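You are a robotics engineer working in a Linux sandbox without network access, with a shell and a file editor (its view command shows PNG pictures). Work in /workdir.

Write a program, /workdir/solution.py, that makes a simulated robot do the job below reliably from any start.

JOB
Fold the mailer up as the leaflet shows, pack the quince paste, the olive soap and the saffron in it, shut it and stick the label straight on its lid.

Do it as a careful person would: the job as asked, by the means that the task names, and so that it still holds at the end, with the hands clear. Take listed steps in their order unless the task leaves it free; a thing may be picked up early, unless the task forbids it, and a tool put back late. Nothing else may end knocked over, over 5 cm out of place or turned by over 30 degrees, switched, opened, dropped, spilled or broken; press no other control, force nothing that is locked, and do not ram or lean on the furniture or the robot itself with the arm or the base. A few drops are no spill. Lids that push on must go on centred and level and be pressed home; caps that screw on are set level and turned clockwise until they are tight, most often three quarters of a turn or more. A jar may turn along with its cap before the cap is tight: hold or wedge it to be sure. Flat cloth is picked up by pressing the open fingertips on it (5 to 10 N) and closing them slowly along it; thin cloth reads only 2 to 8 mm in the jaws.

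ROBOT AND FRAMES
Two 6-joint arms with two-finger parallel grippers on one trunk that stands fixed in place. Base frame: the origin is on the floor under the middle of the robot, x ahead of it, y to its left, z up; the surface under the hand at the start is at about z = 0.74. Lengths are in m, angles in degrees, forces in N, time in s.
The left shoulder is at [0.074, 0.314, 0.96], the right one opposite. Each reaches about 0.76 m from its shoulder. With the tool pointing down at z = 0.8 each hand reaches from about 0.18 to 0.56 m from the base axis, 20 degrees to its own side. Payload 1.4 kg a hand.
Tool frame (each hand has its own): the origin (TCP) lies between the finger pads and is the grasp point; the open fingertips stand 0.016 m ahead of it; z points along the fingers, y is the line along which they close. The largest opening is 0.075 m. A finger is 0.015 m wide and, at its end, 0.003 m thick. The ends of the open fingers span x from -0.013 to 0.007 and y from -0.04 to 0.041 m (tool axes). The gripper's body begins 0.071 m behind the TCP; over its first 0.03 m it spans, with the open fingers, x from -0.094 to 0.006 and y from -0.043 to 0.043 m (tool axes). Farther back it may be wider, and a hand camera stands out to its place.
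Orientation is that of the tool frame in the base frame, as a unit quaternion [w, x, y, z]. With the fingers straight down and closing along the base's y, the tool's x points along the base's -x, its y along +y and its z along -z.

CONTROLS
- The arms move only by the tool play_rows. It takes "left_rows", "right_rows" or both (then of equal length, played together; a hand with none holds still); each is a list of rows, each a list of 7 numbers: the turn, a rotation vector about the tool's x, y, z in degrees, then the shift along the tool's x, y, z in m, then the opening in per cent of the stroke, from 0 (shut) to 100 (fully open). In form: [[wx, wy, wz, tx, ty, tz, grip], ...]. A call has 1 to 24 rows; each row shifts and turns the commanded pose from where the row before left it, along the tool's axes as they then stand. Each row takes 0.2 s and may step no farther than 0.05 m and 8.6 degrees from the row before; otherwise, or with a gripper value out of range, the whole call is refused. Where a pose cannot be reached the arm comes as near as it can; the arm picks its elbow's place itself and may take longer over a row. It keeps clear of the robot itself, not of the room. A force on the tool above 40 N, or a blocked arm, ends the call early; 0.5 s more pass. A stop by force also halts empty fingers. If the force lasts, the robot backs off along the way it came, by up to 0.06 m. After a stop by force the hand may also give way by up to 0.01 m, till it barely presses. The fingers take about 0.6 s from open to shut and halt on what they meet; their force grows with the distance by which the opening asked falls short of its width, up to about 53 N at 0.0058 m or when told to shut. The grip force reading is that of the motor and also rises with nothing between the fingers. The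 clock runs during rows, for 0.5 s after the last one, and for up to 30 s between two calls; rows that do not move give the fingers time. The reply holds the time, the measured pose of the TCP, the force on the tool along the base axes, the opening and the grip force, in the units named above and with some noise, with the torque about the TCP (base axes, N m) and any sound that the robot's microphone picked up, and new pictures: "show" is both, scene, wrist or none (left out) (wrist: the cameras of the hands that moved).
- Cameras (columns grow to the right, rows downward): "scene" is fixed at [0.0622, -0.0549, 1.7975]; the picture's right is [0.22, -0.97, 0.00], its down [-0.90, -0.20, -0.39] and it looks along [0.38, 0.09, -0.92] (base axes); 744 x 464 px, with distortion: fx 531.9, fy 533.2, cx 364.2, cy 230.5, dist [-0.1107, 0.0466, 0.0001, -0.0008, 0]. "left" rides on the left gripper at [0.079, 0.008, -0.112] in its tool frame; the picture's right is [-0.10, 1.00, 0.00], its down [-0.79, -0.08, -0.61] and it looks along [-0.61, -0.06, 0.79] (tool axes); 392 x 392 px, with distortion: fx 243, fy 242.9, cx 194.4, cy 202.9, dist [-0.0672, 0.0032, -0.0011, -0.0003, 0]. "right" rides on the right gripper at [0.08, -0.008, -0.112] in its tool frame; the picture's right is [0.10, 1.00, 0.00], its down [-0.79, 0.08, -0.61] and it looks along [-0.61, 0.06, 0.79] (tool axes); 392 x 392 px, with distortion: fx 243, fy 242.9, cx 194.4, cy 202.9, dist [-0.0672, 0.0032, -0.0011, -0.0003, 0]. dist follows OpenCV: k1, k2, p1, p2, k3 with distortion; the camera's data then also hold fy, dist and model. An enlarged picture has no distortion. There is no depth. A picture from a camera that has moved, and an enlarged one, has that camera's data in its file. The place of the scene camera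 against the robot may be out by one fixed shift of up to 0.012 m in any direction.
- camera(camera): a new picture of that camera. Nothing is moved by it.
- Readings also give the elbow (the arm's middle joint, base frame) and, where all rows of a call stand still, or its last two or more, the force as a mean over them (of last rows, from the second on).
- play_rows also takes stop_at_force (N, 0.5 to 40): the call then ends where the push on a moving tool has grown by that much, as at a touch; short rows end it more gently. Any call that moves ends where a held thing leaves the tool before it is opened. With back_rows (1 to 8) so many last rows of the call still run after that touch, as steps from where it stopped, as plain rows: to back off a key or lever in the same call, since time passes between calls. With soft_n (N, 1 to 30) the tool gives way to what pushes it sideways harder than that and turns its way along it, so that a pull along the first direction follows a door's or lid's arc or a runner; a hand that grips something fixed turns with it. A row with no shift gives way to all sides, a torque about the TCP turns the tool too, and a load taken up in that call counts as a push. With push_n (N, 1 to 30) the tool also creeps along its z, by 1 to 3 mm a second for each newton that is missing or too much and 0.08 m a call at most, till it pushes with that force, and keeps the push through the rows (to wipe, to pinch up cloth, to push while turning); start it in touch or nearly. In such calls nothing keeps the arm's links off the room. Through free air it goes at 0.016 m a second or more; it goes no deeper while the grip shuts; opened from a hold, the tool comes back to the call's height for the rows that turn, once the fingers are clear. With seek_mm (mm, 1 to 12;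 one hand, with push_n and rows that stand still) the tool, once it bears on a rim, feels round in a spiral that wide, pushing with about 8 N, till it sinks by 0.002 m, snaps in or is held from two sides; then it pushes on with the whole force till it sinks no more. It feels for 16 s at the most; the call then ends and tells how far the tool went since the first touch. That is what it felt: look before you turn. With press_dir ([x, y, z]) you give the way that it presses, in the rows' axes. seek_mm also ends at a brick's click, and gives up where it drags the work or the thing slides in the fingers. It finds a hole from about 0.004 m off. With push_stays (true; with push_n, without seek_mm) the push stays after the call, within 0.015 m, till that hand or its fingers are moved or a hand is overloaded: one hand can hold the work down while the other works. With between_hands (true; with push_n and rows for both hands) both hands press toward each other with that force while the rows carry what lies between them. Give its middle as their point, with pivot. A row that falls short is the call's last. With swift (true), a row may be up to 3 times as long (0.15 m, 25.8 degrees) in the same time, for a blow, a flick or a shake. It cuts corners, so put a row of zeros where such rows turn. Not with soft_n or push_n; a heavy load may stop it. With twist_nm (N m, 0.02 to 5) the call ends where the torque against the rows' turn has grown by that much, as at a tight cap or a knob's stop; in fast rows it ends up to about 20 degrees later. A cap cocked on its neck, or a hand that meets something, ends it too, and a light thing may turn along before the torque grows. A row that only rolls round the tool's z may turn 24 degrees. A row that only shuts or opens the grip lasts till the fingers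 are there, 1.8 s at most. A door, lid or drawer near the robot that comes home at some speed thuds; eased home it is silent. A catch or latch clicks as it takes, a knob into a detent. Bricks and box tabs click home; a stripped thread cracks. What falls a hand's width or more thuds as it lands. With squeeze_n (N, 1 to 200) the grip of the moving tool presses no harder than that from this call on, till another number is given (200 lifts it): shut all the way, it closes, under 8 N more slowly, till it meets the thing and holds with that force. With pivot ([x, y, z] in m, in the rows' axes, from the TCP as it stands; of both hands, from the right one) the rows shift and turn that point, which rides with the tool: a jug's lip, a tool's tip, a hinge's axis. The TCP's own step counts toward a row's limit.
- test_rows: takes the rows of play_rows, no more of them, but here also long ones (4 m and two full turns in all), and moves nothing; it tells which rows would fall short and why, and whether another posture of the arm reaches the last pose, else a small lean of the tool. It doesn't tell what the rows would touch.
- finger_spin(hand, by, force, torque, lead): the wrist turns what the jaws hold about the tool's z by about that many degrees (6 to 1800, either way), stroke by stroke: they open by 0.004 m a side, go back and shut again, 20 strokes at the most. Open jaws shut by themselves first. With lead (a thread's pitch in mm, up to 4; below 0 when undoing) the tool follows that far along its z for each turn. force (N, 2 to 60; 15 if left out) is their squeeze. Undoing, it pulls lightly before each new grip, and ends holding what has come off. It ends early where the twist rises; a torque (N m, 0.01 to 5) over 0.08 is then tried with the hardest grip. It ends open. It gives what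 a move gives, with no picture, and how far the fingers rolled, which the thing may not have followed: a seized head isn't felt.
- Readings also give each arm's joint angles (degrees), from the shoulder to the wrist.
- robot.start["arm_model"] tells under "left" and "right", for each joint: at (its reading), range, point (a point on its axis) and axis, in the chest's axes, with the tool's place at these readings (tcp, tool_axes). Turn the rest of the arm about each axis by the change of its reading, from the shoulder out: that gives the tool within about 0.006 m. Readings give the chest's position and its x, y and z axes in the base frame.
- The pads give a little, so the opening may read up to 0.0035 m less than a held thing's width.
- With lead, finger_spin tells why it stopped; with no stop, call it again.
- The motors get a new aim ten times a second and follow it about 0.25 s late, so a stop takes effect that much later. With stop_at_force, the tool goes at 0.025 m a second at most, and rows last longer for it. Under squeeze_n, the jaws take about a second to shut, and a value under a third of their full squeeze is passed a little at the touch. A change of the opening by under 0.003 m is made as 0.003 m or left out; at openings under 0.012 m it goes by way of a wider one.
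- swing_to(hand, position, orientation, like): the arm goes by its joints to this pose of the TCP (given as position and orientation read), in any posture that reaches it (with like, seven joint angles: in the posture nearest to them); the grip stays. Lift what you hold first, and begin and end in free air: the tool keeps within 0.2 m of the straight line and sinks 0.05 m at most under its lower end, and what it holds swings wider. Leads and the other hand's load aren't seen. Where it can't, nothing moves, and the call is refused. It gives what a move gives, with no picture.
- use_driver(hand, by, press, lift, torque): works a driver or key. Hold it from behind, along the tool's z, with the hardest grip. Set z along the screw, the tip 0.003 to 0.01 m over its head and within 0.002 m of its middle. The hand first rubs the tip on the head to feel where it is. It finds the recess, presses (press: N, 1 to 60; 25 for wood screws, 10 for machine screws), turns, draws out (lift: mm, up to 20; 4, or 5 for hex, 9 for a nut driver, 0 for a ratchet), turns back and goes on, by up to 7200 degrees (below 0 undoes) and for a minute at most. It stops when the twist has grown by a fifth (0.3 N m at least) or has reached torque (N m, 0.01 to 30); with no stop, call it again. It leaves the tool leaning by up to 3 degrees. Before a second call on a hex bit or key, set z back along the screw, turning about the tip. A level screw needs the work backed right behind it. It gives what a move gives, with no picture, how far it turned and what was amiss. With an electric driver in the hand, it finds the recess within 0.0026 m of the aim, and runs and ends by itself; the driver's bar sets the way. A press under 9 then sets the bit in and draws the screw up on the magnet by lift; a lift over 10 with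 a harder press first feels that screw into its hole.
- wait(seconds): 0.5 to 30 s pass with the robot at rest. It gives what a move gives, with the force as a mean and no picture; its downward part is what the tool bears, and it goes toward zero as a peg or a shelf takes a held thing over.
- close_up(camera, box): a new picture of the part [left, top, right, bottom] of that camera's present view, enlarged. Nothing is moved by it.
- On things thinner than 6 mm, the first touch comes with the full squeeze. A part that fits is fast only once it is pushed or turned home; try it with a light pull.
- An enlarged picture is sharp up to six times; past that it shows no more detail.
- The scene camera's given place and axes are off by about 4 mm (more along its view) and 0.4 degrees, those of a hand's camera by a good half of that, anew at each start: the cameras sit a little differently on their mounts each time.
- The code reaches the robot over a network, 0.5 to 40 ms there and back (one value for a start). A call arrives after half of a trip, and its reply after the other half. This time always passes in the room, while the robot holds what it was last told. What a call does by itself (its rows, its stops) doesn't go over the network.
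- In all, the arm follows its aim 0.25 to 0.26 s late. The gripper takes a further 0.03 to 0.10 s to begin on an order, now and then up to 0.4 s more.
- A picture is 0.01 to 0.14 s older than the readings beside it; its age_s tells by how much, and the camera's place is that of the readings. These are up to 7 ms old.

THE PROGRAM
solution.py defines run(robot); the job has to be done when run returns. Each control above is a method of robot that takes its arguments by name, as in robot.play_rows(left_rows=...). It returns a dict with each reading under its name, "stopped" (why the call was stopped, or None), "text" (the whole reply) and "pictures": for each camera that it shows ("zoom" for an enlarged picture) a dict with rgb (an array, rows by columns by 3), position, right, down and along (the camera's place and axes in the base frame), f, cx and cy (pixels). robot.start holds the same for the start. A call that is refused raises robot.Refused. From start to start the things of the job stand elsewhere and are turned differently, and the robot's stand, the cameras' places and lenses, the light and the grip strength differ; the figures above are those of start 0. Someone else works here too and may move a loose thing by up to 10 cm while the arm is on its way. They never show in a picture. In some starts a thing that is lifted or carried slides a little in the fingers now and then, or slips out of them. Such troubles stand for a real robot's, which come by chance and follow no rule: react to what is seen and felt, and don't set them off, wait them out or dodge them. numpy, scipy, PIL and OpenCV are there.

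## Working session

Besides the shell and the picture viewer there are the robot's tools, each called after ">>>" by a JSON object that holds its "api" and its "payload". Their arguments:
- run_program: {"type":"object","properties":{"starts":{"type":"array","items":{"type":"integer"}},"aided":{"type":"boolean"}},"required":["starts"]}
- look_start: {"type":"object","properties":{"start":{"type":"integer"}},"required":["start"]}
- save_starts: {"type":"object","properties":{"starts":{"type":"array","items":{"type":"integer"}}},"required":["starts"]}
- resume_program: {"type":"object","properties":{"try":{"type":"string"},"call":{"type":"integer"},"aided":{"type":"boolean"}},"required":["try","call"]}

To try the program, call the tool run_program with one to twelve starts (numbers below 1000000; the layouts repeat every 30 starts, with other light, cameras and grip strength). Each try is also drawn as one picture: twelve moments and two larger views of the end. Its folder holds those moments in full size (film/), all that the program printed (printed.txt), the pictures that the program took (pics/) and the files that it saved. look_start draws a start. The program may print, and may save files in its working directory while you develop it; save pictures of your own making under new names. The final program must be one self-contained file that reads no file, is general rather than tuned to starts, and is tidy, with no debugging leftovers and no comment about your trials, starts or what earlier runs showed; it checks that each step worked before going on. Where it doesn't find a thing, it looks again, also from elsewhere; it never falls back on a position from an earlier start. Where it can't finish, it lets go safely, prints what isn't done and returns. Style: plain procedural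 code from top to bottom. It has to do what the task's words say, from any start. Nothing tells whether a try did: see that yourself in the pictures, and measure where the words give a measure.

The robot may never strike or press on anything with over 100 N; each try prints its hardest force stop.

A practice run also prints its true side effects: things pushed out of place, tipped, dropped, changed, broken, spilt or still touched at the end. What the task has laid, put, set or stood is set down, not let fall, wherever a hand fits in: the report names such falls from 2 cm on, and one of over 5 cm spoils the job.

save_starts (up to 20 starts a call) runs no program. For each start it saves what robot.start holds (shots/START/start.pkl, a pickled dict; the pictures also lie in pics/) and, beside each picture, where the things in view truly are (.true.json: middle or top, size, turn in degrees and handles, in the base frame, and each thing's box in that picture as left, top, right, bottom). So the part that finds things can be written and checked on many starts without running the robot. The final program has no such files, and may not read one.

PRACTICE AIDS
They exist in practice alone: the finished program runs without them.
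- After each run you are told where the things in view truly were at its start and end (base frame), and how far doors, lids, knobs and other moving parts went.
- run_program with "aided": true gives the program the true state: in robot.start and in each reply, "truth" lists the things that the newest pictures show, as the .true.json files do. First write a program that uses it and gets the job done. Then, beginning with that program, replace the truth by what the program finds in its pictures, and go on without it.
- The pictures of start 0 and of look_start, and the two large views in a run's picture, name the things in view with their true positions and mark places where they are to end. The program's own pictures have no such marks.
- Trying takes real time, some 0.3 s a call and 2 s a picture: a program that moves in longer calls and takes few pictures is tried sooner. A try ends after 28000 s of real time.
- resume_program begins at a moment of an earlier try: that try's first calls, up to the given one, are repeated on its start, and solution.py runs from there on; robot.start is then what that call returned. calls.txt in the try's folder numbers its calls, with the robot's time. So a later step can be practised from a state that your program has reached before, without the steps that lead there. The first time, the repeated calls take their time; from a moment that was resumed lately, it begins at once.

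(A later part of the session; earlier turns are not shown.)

```bash
cd /workdir && cat src/3_vision.py
```

```text
# ---------------------------------------------------------------- pictures

def project(pic, points):
    d = np.asarray(points, float) - pic["position"]
    z = np.maximum(d @ pic["along"], 1e-3)
    x, y = d @ pic["right"] / z, d @ pic["down"] / z
    if "dist" in pic:
        k1, k2, p1, p2, k3 = pic["dist"]
        r2 = np.minimum(x * x + y * y, 2.5)
        k = 1 + r2 * (k1 + r2 * (k2 + r2 * k3))
        x, y = x * k + 2 * p1 * x * y + p2 * (r2 + 2 * x * x), y * k + p1 * (r2 + 2 * y * y) + 2 * p2 * x * y
    return np.stack([pic["cx"] + pic["f"] * x, pic["cy"] + pic.get("fy", pic["f"]) * y], -1)


def small_move(x):
    return frame(Rotation.from_rotvec(x[:3]).as_matrix(), x[3:6])


def camera_frame(pic):
    axes = np.column_stack([pic["right"], pic["down"], pic["along"]])
    return frame(Rotation.from_matrix(axes).as_matrix(), pic["position"])


def placed(pic, C):
    return {**pic, "right": C[:3, 0], "down": C[:3, 1], "along": C[:3, 2], "position": C[:3, 3]}


def links(hand):
    """Points along an arm, from its shoulder to its fingers."""
    return np.vstack([chain(hand, joints(hand))[1][:5] + S[hand]["errors"][6:9], pose(hand)[:3, 3]])


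def snapshot(camera, box=None):
    """A new picture with its log colours, its camera put where the calibration says it stands."""
    if box is None:
        pause(1)
        pic = call("camera", camera=camera)["pictures"][camera]
    else:
        pic = call("close_up", camera=camera, box=[float(v) for v in box])["pictures"]["zoom"]
    pic = {**pic, "log": np.log(cv2.GaussianBlur(np.float32(pic["rgb"]), (0, 0), 0.7) + 4), "camera": camera}
    if camera == "scene":
        return placed({**pic, "arms": [links(hand) for hand in HANDS]}, S["scene"]["correction"] @ camera_frame(pic))
    pic.update(read=read_joints(camera), mount=np.linalg.inv(read_pose(camera) @ TIP) @ camera_frame(pic))
    return placed(pic, pose(camera) @ pic["mount"] @ small_move(S[camera]["errors"][9:]))


def blocks_view(hand):
    """Whether the arm is parked between the scene camera and the place of work."""
    eye, forearm = S["scene"]["position"], np.linspace(*links(hand)[2:4], 8)
    clear = np.linalg.norm(np.cross(forearm - eye, unit(np.array([0.41, 0.1, TABLE]) - eye)), axis=1).min()
    return clear < 0.16 and apart(aimed(hand), parked(hand))[0] < 0.05


def scene_of(points, margin=0.02):
    """An enlarged scene picture that holds these points; a parked arm that blocks the view is swung aside for it."""
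    whole = placed(S["scene"], S["scene"]["correction"] @ camera_frame(S["scene"]))
    px = project(whole, points)
    size = np.array(whole["rgb"].shape[1::-1], float)
    half = size / 2 * np.clip(((np.ptp(px, axis=0) + 2 * margin * whole["f"]) / size).max(), 1 / 6, 1)
    middle = np.clip((px.min(0) + px.max(0)) / 2, half, size - half)
    blocking = [hand for hand in HANDS if blocks_view(hand)]
    for hand in blocking:
        fly(hand, hinge(shoulder(hand), UP, -75 * SIGN[hand]) @ parked(hand), hold=1)
    pic = snapshot("scene", np.r_[middle - half, middle + half])
    for hand in blocking:
        fly(hand, parked(hand), hold=1)
    return pic


def sample(image, px):
    px = np.asarray(px, np.float32)
    rows = px.reshape(-1, px.shape[-2], 2)
    values = cv2.remap(image, rows[..., 0], rows[..., 1], cv2.INTER_LINEAR, borderValue=(np.nan,) * 3)
    return values.reshape(px.shape[:-1] + image.shape[2:])


def from_above(pic, centre, half, z, cell):
    """Log colours of the plane z on a square grid whose columns run along x and rows along y, and that grid."""
    ticks = np.arange(-half, half + cell / 2, cell)
    x, y = np.meshgrid(centre[0] + ticks, centre[1] + ticks)
    grid = np.stack([x, y, np.full_like(x, z)], -1)
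    ahead = (grid - pic["position"]) @ pic["along"] > 0.02
    return np.where(ahead[..., None], sample(pic["log"], project(pic, grid)), np.nan), grid


def warmth(log):
    """Near zero on the robot and on paper, more on the card, most on the wood."""
    return log[..., 0] - log[..., 2]


def viewing(hand, target, lean=(0.1, 0.0), roll=0, distance=0.39):
    """A pose from which the hand's camera sees the target; lean is along and across the arm's line."""
    out = np.r_[target[:2], 0] - shoulder(hand)
    along = lean[0] + max(0.0, 2.6 * (np.linalg.norm(out) - 0.42))
    R = tool_axes(along * unit(out) + lean[1] * SIGN[hand] * np.cross(UP, unit(out)) - UP,
                  rot(UP, SIGN[hand] * roll) @ -out)
    return frame(R, target - R @ (np.array([0.08, 0, -0.128]) + distance * np.array([-0.4, 0, 0.92])))


# ---------------------------------------------------------------- the flat blank, and calibrating on it

FINGERTIPS = np.array([(0.006, 0.0393, -0.0003), (0.006, -0.0393, -0.0003)])
ARM_PRIOR = np.r_[[3.0] * 6, [0.015] * 3, [0.004] * 3, 0.0015, 0.0015, 0.0025]
VIEWS = [((0.1, 0.0), 0), ((0.35, 0.4), 60), ((0.45, 0.0), -70), ((0.1, 0.5), 15), ((0.5, -0.1), 75), ((0.3, 0.3), -40)]


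def match_blank(pic, centre, reach, yaws, cell=0.004):
    """The flat blank's likeliest pose within reach of centre (or None), and the card's warmth."""
    log, grid = from_above(pic, centre, 0.32 + reach, TABLE + CARD, cell)
    warm = warmth(log)
    lit = np.nan_to_num(log[..., 0]) > np.percentile(pic["log"][..., 0], 75) - 1.0
    counts, edges = np.histogram(warm[lit], np.arange(-0.5, 2.5, 0.02))
    counts = cv2.GaussianBlur(np.float32(counts)[None], (0, 0), 2)[0]
    peaks = [edges[i] + 0.01 for i in range(len(counts))
             if counts[i] == counts[max(i - 5, 0):i + 6].max() > 0.04 * counts.max()]
    best, found = 0.0, (None, None)
    for card in peaks:
        like = np.where(lit, np.exp(-((warm - card) / 0.13) ** 2), 0)
        wood = np.where(lit, np.clip((warm - card - 0.12) / 0.12, 0, 1), 0)
        for yaw in yaws if wood.sum() > 0.1 * lit.sum() else ():
            inside = blank_mask(yaw, 0.32, cell)
            ring = cv2.dilate(inside, np.ones((13, 13), np.uint8)) - inside
            score = cv2.matchTemplate(np.float32(like - wood), np.float32(inside) - ring, cv2.TM_CCORR)
            _, peak, _, (col, row) = cv2.minMaxLoc(score / (inside.sum() + ring.sum()))
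            if peak > best:
                best, found = peak, (level(*grid[row + len(ring) // 2, col + len(ring) // 2, :2], yaw), card)
    return found


def outline_edges(pic, M, card, span):
    """Where the blank's cut edge shows within span pixels of its place: points, pixel normals and pixels."""
    px = project(pic, apply(M, OUTLINE))
    along = project(pic, apply(M, OUTLINE + 0.001 * np.cross(UP, OUTWARD))) - px
    normal = along[:, ::-1] * [-1, 1] / (np.linalg.norm(along, axis=1)[:, None] + 1e-9)
    steps = np.arange(-span - 2, span + 2.01, 0.5)
    log = sample(pic["log"], px[:, None] + steps[None, :, None] * normal[:, None])
    warm, lit = warmth(log), log[..., 0] > np.percentile(pic["log"][..., 0], 75) - 1.0
    like = np.exp(-((warm - card) / 0.16) ** 2) * lit
    score = np.nan_to_num(np.clip(like[:, :-6] - like[:, 6:], 0, 1) * (warm[:, 6:] > warm[:, :-6]) * lit[:, 6:])
    weight = score ** 4 * (np.abs(np.arange(score.shape[1]) - score.argmax(1)[:, None]) < 5)
    offset = weight @ steps[3:-3] / (weight.sum(1) + 1e-9)
    seen = (score.max(1) > 0.4) & ((apply(M, OUTLINE) - pic["position"]) @ pic["along"] > 0.05)
    return OUTLINE[seen], normal[seen], (px + offset[:, None] * normal)[seen]


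def misfit(pic, M, edges):
    points, normal, px = edges
    return ((project(pic, apply(M, points)) - px) * normal).sum(1)


def fit_blank(pic, M, card, spans, tilt):
    """The blank's pose refined on its outline, or None; the camera's attitude may be out by `tilt` radians."""
    x, prior = np.zeros(6), np.array([tilt, tilt, 0.2, 0.05, 0.05, 0.2 * tilt])
    for span in spans:
        edges = outline_edges(pic, M @ small_move(x), card, span)
        if len(edges[0]) < 40:
            return None
        x = least_squares(lambda x: np.r_[misfit(pic, M @ small_move(x), edges), x / prior], x,
                          loss="cauchy", f_scale=max(span / 6, 0.6), x_scale=prior).x
    M = M @ small_move(x)
    shown = sample(pic["log"], project(pic, apply(M, OUTLINE)))[:, 0] > np.percentile(pic["log"][..., 0], 75) - 0.8
    return M if (np.abs(misfit(pic, M, edges)) < 1.2).sum() > 0.6 * max(shown.sum(), 80) else None


def spot_blank(tilt):
    """The flat blank's pose as the scene camera shows it; an arm that may hide it is moved."""
    table = np.array([(x, y, TABLE) for x in (0.15, 0.78) for y in (-0.3, 0.45)])
    for height in (0.0, 0.1, -0.1):
        if height:
            fly("left", *(raised(parked(hand), height) for hand in HANDS), hold=1)
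        M, card = match_blank(scene_of(table, 0), (0.43, 0.08), 0.24, range(0, 360, 6))
        seen = None if M is None else fit_blank(scene_of(apply(M, OUTLINE)), M, card, (16, 8, 4, 3), tilt)
        if seen is not None:
            S["card"]["scene"] = card
            return seen
    raise Trouble("the flat mailer is not to be seen")


def find_blank():
    """Looks for the flat blank and tells whether it lies where it was thought to."""
    before, seen = S["M"], spot_blank(0.002)
    S["M"] = level(*seen[:2, 3], yaw_of(seen))
    return np.all(np.less(apart(before, S["M"]), (0.002, 0.7)))


def fingertip_pixels(pictures, expected):
    """The open fingers' ends in a hand's pictures, where they alone stay dark; None if they aren't clear."""
    grey = np.float32(np.percentile([pic["rgb"][..., 0] for pic in pictures], 75, axis=0))
    found = []
    for u, v in expected:
        patch = cv2.resize(cv2.getRectSubPix(grey, (41, 41), (float(u), float(v) + 6)), None, fx=4, fy=4)
        dark, light = np.percentile(patch, [5, 70])
        _, parts = cv2.connectedComponents(np.uint8(patch < (dark + light) / 2))
        rows, cols = np.nonzero(parts == np.bincount(parts[-1], minlength=2)[1:].argmax() + 1)
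        if light < 1.8 * dark or not len(rows) or rows.min() == 0:
            return None
        found.append((u + (cols[rows < rows.min() + 12].mean() - 81.5) / 4, v + 6 + (rows.min() - 81.5) / 4))
    return np.array(found)


def calibrate(hand):
    """Fits the arm's errors to its sightings of the blank, and tells how badly each of them agrees."""
    arm, first = S[hand], S[hand]["sightings"][0][0]
    tips = fingertip_pixels([s[0] for s in arm["sightings"]], project(placed(first, first["mount"]), FINGERTIPS))
    flexed = [pic["read"] + FLEX * torques(hand, pic["read"], NO_FORCE, 1.0) for pic, _, _ in arm["sightings"]]

    def residuals(x):
        out = [x / ARM_PRIOR]
        for q, (pic, seen, M) in zip(flexed, arm["sightings"]):
            C = shift(x[6:9]) @ chain(hand, q + x[:6])[0] @ TIP @ pic["mount"] @ small_move(x[9:])
            D = np.linalg.inv(M) @ C @ np.linalg.inv(camera_frame(pic)) @ seen
            out += [D[:3, 3] / 0.001, rotvec(D[:3, :3]) / 0.25]
        if tips is not None:
            out.append(np.ravel(project(placed(first, first["mount"] @ small_move(x[9:])), FINGERTIPS) - tips) / 0.7)
        return np.concatenate(out)
    fit = least_squares(residuals, arm["errors"], x_scale=ARM_PRIOR)
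    arm.update(aim=arm["aim"] + fit.x[:6] - arm["errors"][:6], errors=fit.x)
    return np.abs(fit.fun[15:15 + 6 * len(flexed)]).reshape(-1, 6).max(1)


def sight(hand, views):
    """Calibrates an arm on views of the flat blank; views of a blank that has moved meanwhile are taken again."""
    sightings, kept = S[hand]["sightings"], len(S[hand]["sightings"])
    for _ in range(3):
        for lean, roll in views:
            T = viewing(hand, apply(S["M"], 0.03 * Y), lean, roll)
            if best_joints(hand, T)[1] > 1:
                continue
            fly(hand, T, gap=STROKE)
            pic = snapshot(hand)
            M, card = match_blank(pic, S["M"][:2, 3], 0.06, yaw_of(S["M"]) + np.arange(-9, 10, 3))
            seen = None if M is None else fit_blank(pic, M, card, (24, 16, 10, 6, 3, 3), 0.08)
            if seen is not None:
                S["card"][hand] = card
                sightings.append((pic, seen, S["M"]))
                calibrate(hand)
        fly(hand, parked(hand), hold=1)
        if not find_blank():
            del sightings[kept:]
        elif len(sightings) >= kept + 2:
            break
        else:
            views = VIEWS
    require(len(sightings) >= 2, f"the {hand} camera doesn't show the mailer")
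    while (misses := calibrate(hand)).max() > 5 and len(sightings) > 2:
        sightings.pop(misses.argmax())


def survey():
    """Takes the flat blank for the measure of all things: the scene camera and both arms are set by it."""
    park()
    seen = spot_blank(0.01)
    S["M"] = level(*seen[:2, 3], yaw_of(seen))
    S["scene"]["correction"] = S["M"] @ np.linalg.inv(seen)
    for hand in HANDS:
        sight(hand, VIEWS[:3])


# ---------------------------------------------------------------- the cartons and the label

HEIGHTS = {**dict.fromkeys(CARTONS, TABLE), "label": TABLE + 0.075}
FEEDER = shift([0, 0.041, -0.075])


def ramp(value, low, high):
    return np.clip((np.nan_to_num(value, nan=low) - low) / (high - low), 0, 1)


def likeness(name, log, pic):
    """How much these log colours look like the thing's, from 0 to 1."""
    wood = pic["log"][::4, ::4][warmth(pic["log"][::4, ::4]) > 0.55]
    wood = np.median(wood, axis=0) if len(wood) else np.array([5.0, 4.65, 4.2])
    red, yellow, light = log[..., 0] - log[..., 1], log[..., 1] - log[..., 2], log[..., 0] - wood[0]
    if name == "quince paste":
        return ramp(yellow - wood[1] + wood[2], 0.15, 0.3) * ramp(red, 0.2, 0.3) * ramp(light, -0.9, -0.6)
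    if name == "olive soap":
        return ramp(yellow - red, 0.25, 0.4) * ramp(-red, -0.1, 0.0) * ramp(light, -1.8, -1.4)
    if name == "saffron":
        return ramp(red - yellow, 0.1, 0.3) * ramp(red, 0.35, 0.45) * ramp(light, -1.4, -1.0)
    grey = ramp(-warmth(log), -0.4, -0.25)
    if name == "label":
        return grey * ramp(warmth(wood - log), 0.38, 0.48) * ramp(light, -0.1, 0.15)
    return grey * ramp(-light, 0.1, 0.4)


def filled(shape, px):
    """A mask of the pixels' convex hull."""
    hull = cv2.convexHull(np.int32(np.clip(px, -4e3, 4e3) * 16))
    return cv2.fillConvexPoly(np.zeros(shape, np.uint8), hull, 1, shift=4)


def arms_in(pic, count, thickness):
    """A mask of where so many links of each arm, from the shoulder on, may stand in a scene picture."""
    mask, block = np.zeros(pic["log"].shape[:2], np.uint8), corners(thickness) - thickness / 2 * UP
    for points in pic["arms"]:
        for a, b in zip(points[:count], points[1:]):
            mask |= filled(mask.shape, project(pic, np.vstack([a + block, b + block])))
    return mask


def climb(score, x, steps, rounds):
    """Raises score(x) by trying each number up and down by its step, and halves the steps `rounds` times."""
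    x, best = np.array(x, float), score(x)
    for scale in 0.5 ** np.arange(rounds):
        for _ in range(8):
            before = best
            for move in np.vstack([np.diag(steps), -np.diag(steps)]) * scale:
                if (value := score(x + move)) > best:
                    x, best = x + move, value
            if best == before:
                break
    return x, best


def stances(name):
    """The thing's length, width and height as it lies flat and, for a carton, as it stands on a side or an end."""
    a, b, c = SIZES[name]
    return [(a, b, c), (a, c, b), (b, c, a)] if name in CARTONS else [(a, b, c)]


def match_thing(name, pic, centre, reach, cell=0.003):
    """The thing's likeliest pose within reach of centre, or None."""
    log, grid = from_above(pic, centre, reach + 0.12, HEIGHTS[name] + 0.8 * SIZES[name][2], cell)
    like = cv2.morphologyEx(np.float32(likeness(name, log, pic)), cv2.MORPH_CLOSE, np.ones((3, 3)))
    best, found, n = 0.25, None, round(0.12 / cell)
    for yaw in range(0, 360 if name == "label" else 180, 12):
        def mask(thing, T=np.eye(4)):
            return filled((2 * n + 1,) * 2, apply(level(0, 0, yaw) @ T, corners(SIZES[thing]))[:, :2] / cell + n)
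        inside = mask(name)
        ring = cv2.dilate(inside, np.ones((11, 11), np.uint8)) - cv2.dilate(inside, np.ones((5, 5), np.uint8))
        score = cv2.matchTemplate(like, np.float32(inside / inside.sum() - 1.5 * ring / ring.sum()), cv2.TM_CCORR)
        if name == "label":
            dark = mask("feeder", FEEDER) * (1 - inside) - 0.3 * ring * (1 - mask("feeder", FEEDER))
            dark = np.float32(dark / np.maximum(dark, 0).sum())
            score *= cv2.matchTemplate(np.float32(likeness("feeder", log, pic)), dark, cv2.TM_CCORR).clip(0)
        _, peak, _, (col, row) = cv2.minMaxLoc(score)
        if peak > best:
            best, found = peak, level(*grid[row + n, col + n, :2], yaw, HEIGHTS[name])
    return found


def fit_thing(name, pic, T, least=0.75):
    """The thing's pose and stance refined on its colour, or None if less than that share of it shows."""
    width = int(np.ptp(project(pic, apply(T, corners(SIZES[name]))), axis=0).max() / 10) | 1
    like = cv2.morphologyEx(np.float32(likeness(name, pic["log"], pic)), cv2.MORPH_CLOSE, np.ones((width, width)))

    def pixels(x, size):
        return project(pic, apply(T @ level(*x, 0), corners(size)))

    def cover(x, size):
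        mask = filled(like.shape, pixels(x, size))
        return (cv2.mean(like, mask)[0] - 0.45) * cv2.countNonZero(mask) * (1 if size == SIZES[name] else 0.92)
    fits = [(*climb(lambda x: cover(x, size), (0, 0, turn), (0.004, 0.004, 5), 5), size) for size in stances(name)
            for turn in ((0,) if size == SIZES[name] else (0, 90))]
    x, _, size = max(fits, key=lambda fit: fit[1])
    px, T = pixels(x, size), T @ level(*x, 0)
    whole = np.all((px > -2) & (px < np.add(like.shape[::-1], 2))) and cv2.mean(like, filled(like.shape, px))[0] > least
    return (T, size) if whole and (name in CARTONS or stands_out(name, pic, T)) else None


def stands_out(name, pic, T, times=3):
    """Whether so many times more of the thing's colour shows at T than beside it; glare may wash out its top."""
    like = likeness(name, pic["log"], pic)
    near, far = (filled(like.shape, project(pic, apply(T, corners(np.add(SIZES[name], (margin, margin, 0))))))
                 for margin in (0.014, 0.05))
    return like[near > 0].sum() > max(0.05 * near.sum(), times * like[far > near].sum())


def unmistakable(name, pic, T, size):
    """Whether the thing lies flat and alone and shows print on its top, as furniture of its colour does not."""
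    top = corners(np.multiply(size, (0.6, 0.6, 0))) + size[2] * UP
    green = pic["log"][filled(pic["log"].shape[:2], project(pic, apply(T, top))) > 0, 1]
    return size == SIZES[name] and green.std() > 0.04 and stands_out(name, pic, T, 16)


def look_from_above(name, centre, reach):
    """The thing's pose and stance if the scene camera leaves no doubt of them, and the likeliest place for it."""
    area = apply(shift([*centre, TABLE]), corners([2 * reach, 2 * reach, 0.08]))
    T = match_thing(name, scene_of(area, 0), centre, reach)
    if T is None:
        return None, []
    pic = scene_of(apply(T, corners(SIZES[name])), 0.04)
    seen = fit_thing(name, pic, T)
    return seen if seen and unmistakable(name, pic, *seen) else None, [T[:2, 3]]


def look_with(hand, name, centre, reach):
    """The thing's pose and stance if the hand's camera leaves no doubt of them or shows them twice, else None."""
    found = seen = None
    for lean in ((0.1, 0.0), (0.1, 0.4), (0.45, 0.0)):
        views = [T for roll in (0, 70) if fits(hand, T := viewing(hand, np.r_[centre, TABLE], lean, roll), STROKE)]
        if found or not views:
            continue
        fly(hand, views[0], gap=STROKE)
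        pic = snapshot(hand)
        T = match_thing(name, pic, centre, reach)
        if T is None:
            break
        earlier, seen, centre, reach = seen, fit_thing(name, pic, T), T[:2, 3], 0.06
        if seen and (unmistakable(name, pic, *seen) or earlier and apart(earlier[0], seen[0])[0] < 0.012):
            found = seen
    fly(hand, parked(hand), hold=1)
    return found


def find(name):
    """Finds a carton or the label with the scene camera, or else with the hands' cameras."""
    known = [S["things"][name][0][:2, 3]] if name in S["things"] else []
    seen, hints = None, []
    for centre, reach in [*((centre, 0.13) for centre in known), ((0.47, 0.08), 0.56)]:
        if not seen:
            seen, hint = look_from_above(name, centre, reach)
            hints += hint
    stations = [(0.38, 0.44), (0.56, 0.36), (0.3, 0.22), (0.3, -0.1), (0.55, -0.15), (0.4, -0.28)]
    for centre in known + hints + stations[::1 if name in CARTONS[:2] else -1]:
        seen = seen or look_with("left" if centre[1] > 0.05 else "right", name, centre, 0.2)
    require(seen, f"the {name} is not to be seen")
    S["things"][name] = seen
    if name == "label":
        S["things"]["feeder"] = seen[0] @ FEEDER, SIZES["feeder"]
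    return seen[0]


def find_leaflet():
    """Points on the table where the white leaflet begins, beyond the place of work."""
    pic = scene_of(apply(shift([0.7, 0.15, TABLE]), corners([0.3, 0.7, 0])), 0)
    log, grid = from_above(pic, (0.9, 0.15), 0.32, TABLE, 0.008)
    white = (warmth(log) < S["card"]["scene"] - 0.2) & (log[..., 0] > np.median(pic["log"][..., 0]) - 0.35)
    white &= sample(np.float32(arms_in(pic, 5, 0.16)), project(pic, grid)) < 0.5
    white = cv2.morphologyEx(np.uint8(white), cv2.MORPH_OPEN, np.ones((2, 2)))
    return grid[(white > 0) & (grid[..., 0] < 0.8) & (grid[..., 1] > -0.05)]
```

```bash
cd /workdir && cat src/4_fit.py src/5_goods.py
```

```text
# ---------------------------------------------------------------- seeing how far the mailer is folded

def panel_map():
    """The number of the panel that covers each square millimetre of the flat blank; its origin is in the middle."""
    numbers = np.full((601, 601), 255, np.uint8)
    for k, panel in enumerate(PANELS.values()):
        cv2.fillPoly(numbers, [np.int32(np.round(np.array(panel[3]) * 1000 + 300))], k)
    return numbers


def panel_under(points):
    return PANEL_MAP[tuple(np.moveaxis(np.clip(np.int32(points[..., 1::-1] * 1000 + 300.5), 0, 600), -1, 0))]


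PANEL_MAP = panel_map()
SLABS = [np.array([(x, y, z) for x, y in panel[3] for z in (-CARD / 2, CARD / 2)]) for panel in PANELS.values()]
SLAB_PANEL = np.repeat(np.arange(len(SLABS)), [len(slab) for slab in SLABS])


def edge_samples():
    """Points on the cut edges and the creases with their outward normals and their panels; the cut edges come first."""
    cut = len(OUTLINE)
    points, normals = [OUTLINE * [1, 1, 0]], [OUTWARD]
    for parent, point, axis, outline in PANELS.values():
        edge, outward = border(outline, 0.005)
        if parent and not parent.endswith("top"):
            on_crease = np.linalg.norm(np.cross(edge - point, axis), axis=1) < 0.0006
            points.append(edge[on_crease])
            normals.append(outward[on_crease])
    points, normals = np.vstack(points), np.vstack(normals)
    return points, normals, panel_under(points - 0.002 * normals) % len(PANELS), np.arange(len(points)) < cut


EDGE, EDGE_OUTWARD, EDGE_PANEL, IS_CUT = edge_samples()
EDGE_ALONG = np.cross(UP, EDGE_OUTWARD)


def on_panels(frames, numbers, points):
    return np.einsum("nij,nj->ni", frames[numbers, :3, :3], points) + frames[numbers, :3, 3]


def frames_at(M, angles):
    """The panels' frames as the cameras see them, which is a little lower than the hands feel them."""
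    return shift(-0.003 * UP) @ M @ np.array(list(panel_frames(angles).values()))


def mailer_points(angles):
    return on_panels(frames_at(S["M"], angles), SLAB_PANEL, np.vstack(SLABS))


def robot_in(pic):
    """A mask of the arms in a scene picture, or of the fingers in their hand's picture."""
    if (hand := pic["camera"]) not in HANDS:
        return arms_in(pic, 3, 0.06)
    fingers = np.split(project(pic, apply(pose(hand), finger_points(opening(hand)))), 2)
    return np.bitwise_or(*(filled(pic["log"].shape[:2], px) for px in fingers))


def with_evidence(pic):
    """Adds to a picture where it shows card (1) or table (-1), how its edges run, and the dark flutes of cut card."""
    log, scale = pic["log"], pic["f"] / np.linalg.norm(S["M"][:3, 3] - pic["position"]) / 1000
    warm, mask = warmth(log) - S["card"][pic["camera"]], silhouette(pic, frames_at(S["M"], S["angles"]))
    wood = (cv2.dilate(mask, np.ones((81, 81))) > mask) & (warm > 0.15) & (warm < 0.65)
    red, green, blue = cv2.split(cv2.GaussianBlur(log, (0, 0), 0.7) - np.median(log[wood | ~wood.any()], axis=0))
    foreign = cv2.morphologyEx(np.uint8((warm < -0.2) | (warm > 0.65)), cv2.MORPH_OPEN, np.ones((3, 3)))
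    clear, known = (1 - cv2.dilate(robot_in(pic) | other, np.ones((7, 7))) for other in (0, foreign))
    brown = np.clip(16 * (green - red) + 30 * (green - blue) + 0.75 * green + 4.8, 0, 1) * known
    card = np.tanh(9.5 * (green - red) + 7.7 * (blue - green) - 2.55 * np.maximum(green, -0.4) - 0.82) * brown
    flutes = cv2.morphologyEx(log[..., 1], cv2.MORPH_BLACKHAT, np.ones((max(int(4 * scale) | 1, 5),) * 2))
    flutes = cv2.GaussianBlur(np.minimum(flutes, 0.5) * known, (0, 0), 1.2 * scale) - 0.04 * known
    smooth = cv2.GaussianBlur(np.dstack([green, 2 * (red - blue)]), (0, 0), max(scale, 0.6))
    dx, dy = (cv2.Sobel(smooth, cv2.CV_32F, *order) / 8 * max(scale, 0.6) for order in ((1, 0), (0, 1)))
    strength = (dx * dx + dy * dy).sum(2)[..., None] + 0.04 ** 2
    edges = np.dstack([(dx * dx - dy * dy).sum(2), 2 * (dx * dy).sum(2)]) / strength * clear[..., None]
    return {**pic, "card": np.float32(card), "marks": np.float32(np.dstack([edges, flutes])), "scale": scale}


def silhouette(pic, frames):
    px = np.int32(np.clip(project(pic, on_panels(frames, SLAB_PANEL, np.vstack(SLABS))), -4e3, 4e3) * 16)
    mask = np.zeros(pic["log"].shape[:2], np.uint8)
    for k in range(len(SLABS)):
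        cv2.fillConvexPoly(mask, cv2.convexHull(px[SLAB_PANEL == k]), 1, shift=4)
    return mask


def agreement(pic, frames):
    """How well the picture bears out the mailer's silhouette and its visible edges, in square millimetres."""
    mask, points = silhouette(pic, frames), on_panels(frames, EDGE_PANEL, EDGE)
    local = (np.vstack([points, pic["position"]]) - frames[:, None, :3, 3]) @ frames[:, :3, :3]
    near, eye = local[:, :-1], local[:, -1:]
    part = np.clip(near[..., 2:] / (near[..., 2:] - eye[..., 2:] + 1e-9), 0, 1)
    crossed = panel_under(near + part * (eye - near)) == np.arange(len(SLABS))[:, None]
    shown = ~(crossed & (part[..., 0] > 0.006)).any(0)
    rays = (eye[EDGE_PANEL, 0] - EDGE)[shown]
    rays /= np.linalg.norm(rays, axis=1)[:, None]
    facing = np.maximum((rays * EDGE_OUTWARD[shown]).sum(1), 0) * IS_CUT[shown]
    distinct = np.interp(np.abs(rays[:, 2]), [0, 0.2], [0.3, 1])  # the edges of a panel seen edge-on fall together
    px = project(pic, points[shown])
    u, v = (project(pic, on_panels(frames, EDGE_PANEL, EDGE + 0.001 * EDGE_ALONG)[shown]) - px).T / pic["scale"]
    square, skew, flutes = np.nan_to_num(sample(pic["marks"], px)).T
    lined_up = (square * (v * v - u * u) - skew * 2 * u * v) / (np.hypot(u, v) + 1e-6)
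    area = cv2.mean(pic["card"], mask)[0] * cv2.countNonZero(mask) / pic["scale"] ** 2
    return area + 30 * lined_up @ distinct + 250 * flutes @ facing


def refine(score, x, spread, rounds):
    """Raises score(x) with tries from a cloud that moves to the best of them and takes their shape."""
    random, cloud = np.random.default_rng(0), np.diag(np.square(spread))
    for _ in range(rounds):
        best = np.array(sorted(random.multivariate_normal(x, cloud, 36), key=score)[-8:])
        x, cloud = best.mean(0), 0.75 * cloud + 0.25 * (best - x).T @ (best - x) / len(best)
    return x


def loose_creases():
    """The creases that have been bent and that no latched side holds fast."""
    fast = [name for side in S["latched"] for name in PANELS
            if name in ("front", "back") or name.startswith(side) and "wing" not in name]
    return [name for name in S["angles"] if name not in fast]


def fit_mailer(pictures, M, doubtful):
    """The mailer's pose and crease angles that agree best with the pictures; the doubtful ones may be far out."""
    names = list(dict.fromkeys([*doubtful, *loose_creases()]))
    usual, sure = np.array([S["angles"][name] for name in names], float), np.arange(len(names)) >= len(doubtful)

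    def state(x):
        return M @ level(*x[:2] / 1000, x[2], 0), {**S["angles"], **dict(zip(names, x[3:]))}

    def score(x):
        frames = frames_at(*state(x))
        return sum(agreement(pic, frames) for pic in pictures) - np.where(sure, 8, 2) @ np.abs(x[3:] - usual)
    x = climb(lambda x: score(np.r_[x, usual]), np.zeros(3), (20, 20, 8), 2)[0]
    x = refine(score, np.r_[x, usual], np.r_[5, 5, 2, np.where(sure, 3, 8)], 14)
    for k, name in enumerate(doubtful, 3):
        angles = range(-60 if name.endswith(("ear", "lid")) else -9, 112, 3)
        x = max([x, *(np.r_[x[:k], angle, x[k + 1:]] for angle in angles)], key=score)
    return state(refine(score, x, np.r_[1.5, 1.5, 0.7, np.where(sure, 2, 4)], 22))


def watching(hand):
    """Whether the hand is free and has the mailer before its camera."""
    x, y, z = apply(np.linalg.inv(pose(hand)), S["M"][:3, 3]) - [0.08, 0, -0.128]
    return hand not in (S["load"], S["held"] and S["held"][0]) and z > 0.15 and -0.9 < x / z < 0 and abs(y / z) < 0.6


def mismatch(pictures, frames):
    """The share of the mailer's silhouette in which the pictures show the table."""
    shown = np.concatenate([pic["card"][silhouette(pic, frames) > 0] for pic in pictures])
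    return (shown < -0.4).sum() / np.count_nonzero(shown) if np.count_nonzero(shown) > 3000 else 1.0


def see(creases=()):
    """Fits the mailer to new pictures; the named creases are thought to stand at these angles, but may be anywhere."""
    S["angles"].update(creases)
    for margin in (0.03, 0.06, 0.12):
        if S["held"]:
            follow()
        before, pictures = S["M"], [snapshot(hand) for hand in HANDS if watching(hand)]
        pictures = [with_evidence(pic) for pic in (*pictures, scene_of(mailer_points(S["angles"]), margin))]
        S["M"], S["angles"] = fit_mailer(pictures, before, list(creases))
        if S["held"]:
            hand, *grips = S["held"]
            S["held"] = hand, *(np.linalg.inv(S["M"]) @ before @ grip for grip in grips)
        if mismatch(pictures, frames_at(S["M"], S["angles"])) < 0.2 and apart(before, S["M"])[0] < 0.03:
            return
    raise Trouble("the mailer doesn't look as it should")
# ---------------------------------------------------------------- handling the cartons

PLATE = shift([0.057, 0, 0.845]), (0.2, 1.0, 0.05)


def hand_points(gap):
    camera = list(itertools.product((0.066, 0.104), (-0.022, 0.022), (-0.116, -0.152)))
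    wrist = list(itertools.product((-0.075, -0.013), (-0.031, 0.031), (-0.16, -0.21)))
    return np.array(finger_points(gap) + camera + wrist)


def room_at(points, but):
    """How near these points come to any of the things but some."""
    return min((distance_to(*thing, points) for name, thing in S["things"].items() if name not in but), default=1.0)


def fits(hand, T, gap, but=(), stretch=False):
    """Whether the hand reaches T with ease, or at a stretch, and keeps clear of the robot and all things but some."""
    points = apply(T, hand_points(gap))
    if room_at(points, but) < 0.006:
        return False
    q, miss = best_joints(hand, T)
    low, high = limits(hand)
    return ((miss < 0.1 and min(*(q - low), *(high - q)) > 2 or stretch and miss < 0.5 and q[2] < 35)
            and distance_to(*PLATE, points - S[hand]["errors"][6:9]) > 0.015
            and distance_to(*PLATE, chain(hand, q)[1][3:5]) > 0.065)


def carton_grip(bearing, lean):
    """The hand's pose in the frame of a carton's foot; it points along the bearing and leans back from it."""
    u, (c, s) = rot(UP, bearing) @ X, cos_sin(lean)
    return frame(tool_axes(s * u - c * UP, -u), 0.006 * s * u + (0.004 + 0.006 * s) * UP)


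def width_of(name, bearing):
    return SIZES[name][1 - round(bearing / 90) % 2]


def can_grip(name, hand, C, bearing, lean, skew=0, stretch=False):
    T, gap = C @ carton_grip(bearing + skew, lean), min(width_of(name, bearing) + 0.022, STROKE)
    way = [raised(T, height) for height in (0.12, 0.06, 0)]
    return all(fits(hand, T, gap, [name], stretch) for T in way[::-1]) and allowed(hand, way, gap)


def packing_grip(name, C):
    """A grip (hand, bearing, lean) with which the carton at C goes into the mailer, or None."""
    hand, bearings, leans = ("right", (90, 270), (15, 10)) if name == "saffron" else ("left", (0, 180), (28, 22, 35))
    grips = [(hand, bearing, lean) for lean in leans for bearing in bearings]
    return next((grip for grip in grips if can_grip(name, hand, C, *grip[1:])), None)


def any_grip(name, C, stretch=False):
    """Any grip (hand, bearing, lean, skew) on the carton at C, or None; the jaws turn it straight by the skew."""
    hand = "right" if name == "saffron" else "left"
    bearings = (0, 180) if name == "quince paste" else (0, 180, 90, 270)
    grips = [(hand, b, lean, skew) for skew in (0, 15, -15, 25, -25) for lean in (20, 5, 35, 45, 55) for b in bearings]
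    return next((grip for grip in grips if can_grip(name, hand, C, *grip[1:], stretch)), None)


def standing(name):
    return S["things"][name][1] != SIZES[name]


def out_of_the_way(name, C):
    y = apply(C, corners(SIZES[name]))[:, 1]
    return y.max() < -0.14 if name == "saffron" else y.min() > 0.44


def waiting_place(name, hand, bearing, lean):
    """A free place beside the work where this grip can set the carton down, and from which it can be packed."""
    ys = (-0.21, -0.26, -0.31, -0.36, -0.41) if hand == "right" else (0.49, 0.52, 0.55)
    spots = sorted(itertools.product(np.arange(0.3, 0.56, 0.02), ys),
                   key=lambda p: max(p[0] - 0.38, 4 * (0.38 - p[0])) + abs(p[1]) + 0.1 * (p[1] > 0.53))
    for (x, y), turn in itertools.product(spots, (0, -30, 30, -60, 60)):
        out = np.array([x, y, 0]) - shoulder(hand)
        C = level(x, y, np.degrees(np.arctan2(out[1], out[0])) + turn - bearing, TABLE)
        if (room_at(rim(C, SIZES[name]), [name]) > 0.03 and out_of_the_way(name, C)
                and can_grip(name, hand, C, bearing, lean) and packing_grip(name, C)):
            return C
    raise Trouble(f"there is no room for the {name}")


def strokes(name):
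    """Where a fingertip may start and how far it moves to tip a standing carton over, or to draw a flat one away."""
    C, size = S["things"][name]
    if standing(name):
        ways = [(size[2] * u, (size[2] - 0.012) * UP - (size[1] / 2 + 0.02) * u, (0.6 * size[2] + 0.014) * u)
                for u in (C[:3, 1], -C[:3, 1])]
    else:
        bearings = (0, 45, -45, 90, -90, 135, -135, 180)[::1 if C[0, 3] < 0.45 else -1]
        moves = [far * rot(UP, bearing) @ X for far in (0.06, 0.1) for bearing in bearings]
        ways = [(move, size[2] * UP, move) for move in moves]
    for travel, spot, move in ways:
        goal = shift(travel) @ C
        if (min(C[0, 3], 0.36) < goal[0, 3] <= max(C[0, 3], 0.66) and room_at(rim(goal, SIZES[name]), [name]) > 0.01
                and (standing(name) or any_grip(name, goal))):
            yield C[:3, 3] + spot, move


def shove(name):
    """Tips a standing carton over, or draws a flat one by its top to where it can be gripped; tells if it could."""
    hand = nearer_hand(S["things"][name][0])
    leans = (0, 0.4, 0.8, -0.5, -0.8, 1.1, 1.4)
    for (spot, move), lean, roll in itertools.product(strokes(name), leans, (0, 90, -90)):
        out = unit(spot * [1, 1, 0] - shoulder(hand))
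        start = resting(frame(tool_axes(lean * out - UP, rot(UP, roll) @ -out), spot))
        end = shift(move) @ start
        above = shift(np.clip(0.5 - spot[0], -0.02, 0.04) * out + 0.08 * UP) @ start
        way = [above, raised(start, 0.012), start, end, raised(end, 0.07)]
        if all(fits(hand, T, 0.0, [name]) for T in way) and allowed(hand, way, 0.0):
            pressing = {} if standing(name) else dict(push_n=3, press_dir=[float(v) for v in -start[2, :3]])
            fly(hand, way[0], gap=0.0)
            go(hand, way[1:3], step=0.006, hold=1)
            go(hand, [start] * 6 + [end], step=0.006, hold=2, **pressing)
            go(hand, way[-1], step=0.02)
            settle(hand)
            fly(hand, parked(hand), hold=1)
            return True
    return False


def pick(name, hand, bearing, lean, skew=0):
    """Takes the carton up, unless a last look from close by shows it elsewhere; tells whether the hand holds it."""
    C, G, width = S["things"][name][0], carton_grip(bearing + skew, lean), width_of(name, bearing)
    fly(hand, [raised(C @ G, 0.12), raised(C @ G, 0.06)], gap=min(width + 0.025, STROKE))
    pic = snapshot(hand)
    seen, size = fit_thing(name, pic, C, 0.7) or (C, SIZES[name] if stands_out(name, pic, C) else None)
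    if size == SIZES[name] and np.all(np.less(apart(C, seen), (0.015, 12))):
        for rise in (0, 0.003, 0.004):  # a finger that rubs on the table stalls the jaws
            go(hand, [raised(seen @ G, 0.025), raised(seen @ G, rise)], step=0.012, hold=6, feel=hand)
            stay(hand, width - 0.004, squeeze_n=7, hold=5)
            if -0.003 < opening(hand) - width < 0.0015:
                S["load"], S["taken"] = hand, (seen @ G, width)
                go(hand, raised(seen @ G, 0.11), step=0.02)
                return True
            stay(hand, min(width + 0.02, STROKE), hold=1)
    go(hand, raised(C @ G, 0.12), step=0.025)
    fly(hand, parked(hand), hold=1)
    return False


def set_down(hand, way, width, feel=None):
    """Lowers the carton along the way and opens the jaws just wide enough to leave it."""
    go(hand, way, step=0.004, hold=1, feel=feel)
    S["load"] = None
    stay(hand, width + 0.006, hold=1)


def put_back(hand):
    """Returns the carton in the hand to where it was taken from."""
    T, width = S["taken"]
    try:
        go(hand, raised(pose(hand), max(TABLE + 0.11 - pose(hand)[2, 3], 0)), step=0.02)
        fly(hand, raised(T, 0.11))
        set_down(hand, T, width)
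    except Trouble as trouble:
        print(f"The carton can't be put back: {trouble}.")


def after_slip(hand):
    S["load"] = None
    T = aimed(hand)
    go(hand, raised(T, max(TABLE + 0.11 - T[2, 3], 0)), step=0.025)
    fly(hand, parked(hand), hold=1)


def set_aside(name):
    """Moves a carton towards where it can wait and be packed from; tells whether a hand could get at it."""
    C, size = S["things"][name]
    grip = None if standing(name) else any_grip(name, C) or any_grip(name, C, stretch=True)
    if grip is None:
        return shove(name)
    hand, bearing, lean, _ = grip
    goal = waiting_place(name, hand, bearing, lean)
    T = goal @ carton_grip(bearing, lean)
    try:
        if pick(name, *grip):
            fly(hand, raised(T, 0.11))
            go(hand, raised(T, 0.015), step=0.02)
            set_down(hand, T, width_of(name, bearing))
            S["things"][name] = goal, size
            go(hand, raised(T, 0.1), step=0.025)
            fly(hand, parked(hand), hold=1)
    except Slip:
        after_slip(hand)
    return True


def clear_table():
    """Finds the cartons and the feeder, and moves those cartons that lie in the way of the folding."""
    find("label")
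    for _ in range(12):
        astray = [name for name in CARTONS if not out_of_the_way(name, find(name)) or standing(name)]
        if not astray:
            return
        require(any(set_aside(name) for name in astray), f"no hand gets at the {astray[0]}")
    raise Trouble("the cartons stay in the way")


def inside(name):
    """Whether the carton lies within the mailer's walls."""
    x, y, _ = apply(np.linalg.inv(S["M"]), S["things"][name][0][:3, 3])
    return abs(x) < 0.075 and abs(y) < 0.045


def stow(name, hand, bearing, lean, xs):
    """Brings the carton in over the front wall at the first x, lowers it at the second and slides it to the last."""
    def place(x, height):
        turn, y = (90, 0.004) if hand == "left" else (180, 0.0)
        return S["M"] @ level(x, y, turn - bearing, CARD / 2 + height)

    def spot(x, height, y=0.0):
        return shifted(place(x, height) @ carton_grip(bearing, lean), y * Y)
    entry, low, end = xs
    before = shifted(spot(entry, 0.095, -0.051), SIGN[hand] * 0.03 * X)
    aside = shifted(before, SIGN[hand] * 0.16 * X)
    fly(hand, aside)
    go(hand, [before, spot(entry, 0.085, -0.006), spot(entry, 0.04, -0.006), spot(low, 0.024)], step=0.02)
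    set_down(hand, [spot(low, 0.002), *[spot(end, 0.002)] * 2, spot(end, 0.0)], width_of(name, bearing), hand)
    go(hand, spot(end, 0.075), step=0.025)
    seen = fit_thing(name, snapshot(hand), place(end, 0.0), 0.3)
    go(hand, [before, aside], step=0.025)
    park()
    S["things"][name] = seen or (place(end, 0.0), SIZES[name])
    return seen


def pack(name, xs):
    """Puts a carton into the mailer, its long side from front to back."""
    for _ in range(7):
        grip = packing_grip(name, find(name))
        if inside(name):
            return
        if grip is None or standing(name):
            require(set_aside(name), f"no hand gets at the {name}")
            continue
        fly(OTHER[grip[0]], standby(OTHER[grip[0]]), hold=1)
        see()
        try:
            if pick(name, *grip) and stow(name, *grip, xs) and inside(name):
                return
        except Slip:
            after_slip(grip[0])
        park()
    raise Trouble(f"the {name} could not be packed")
```

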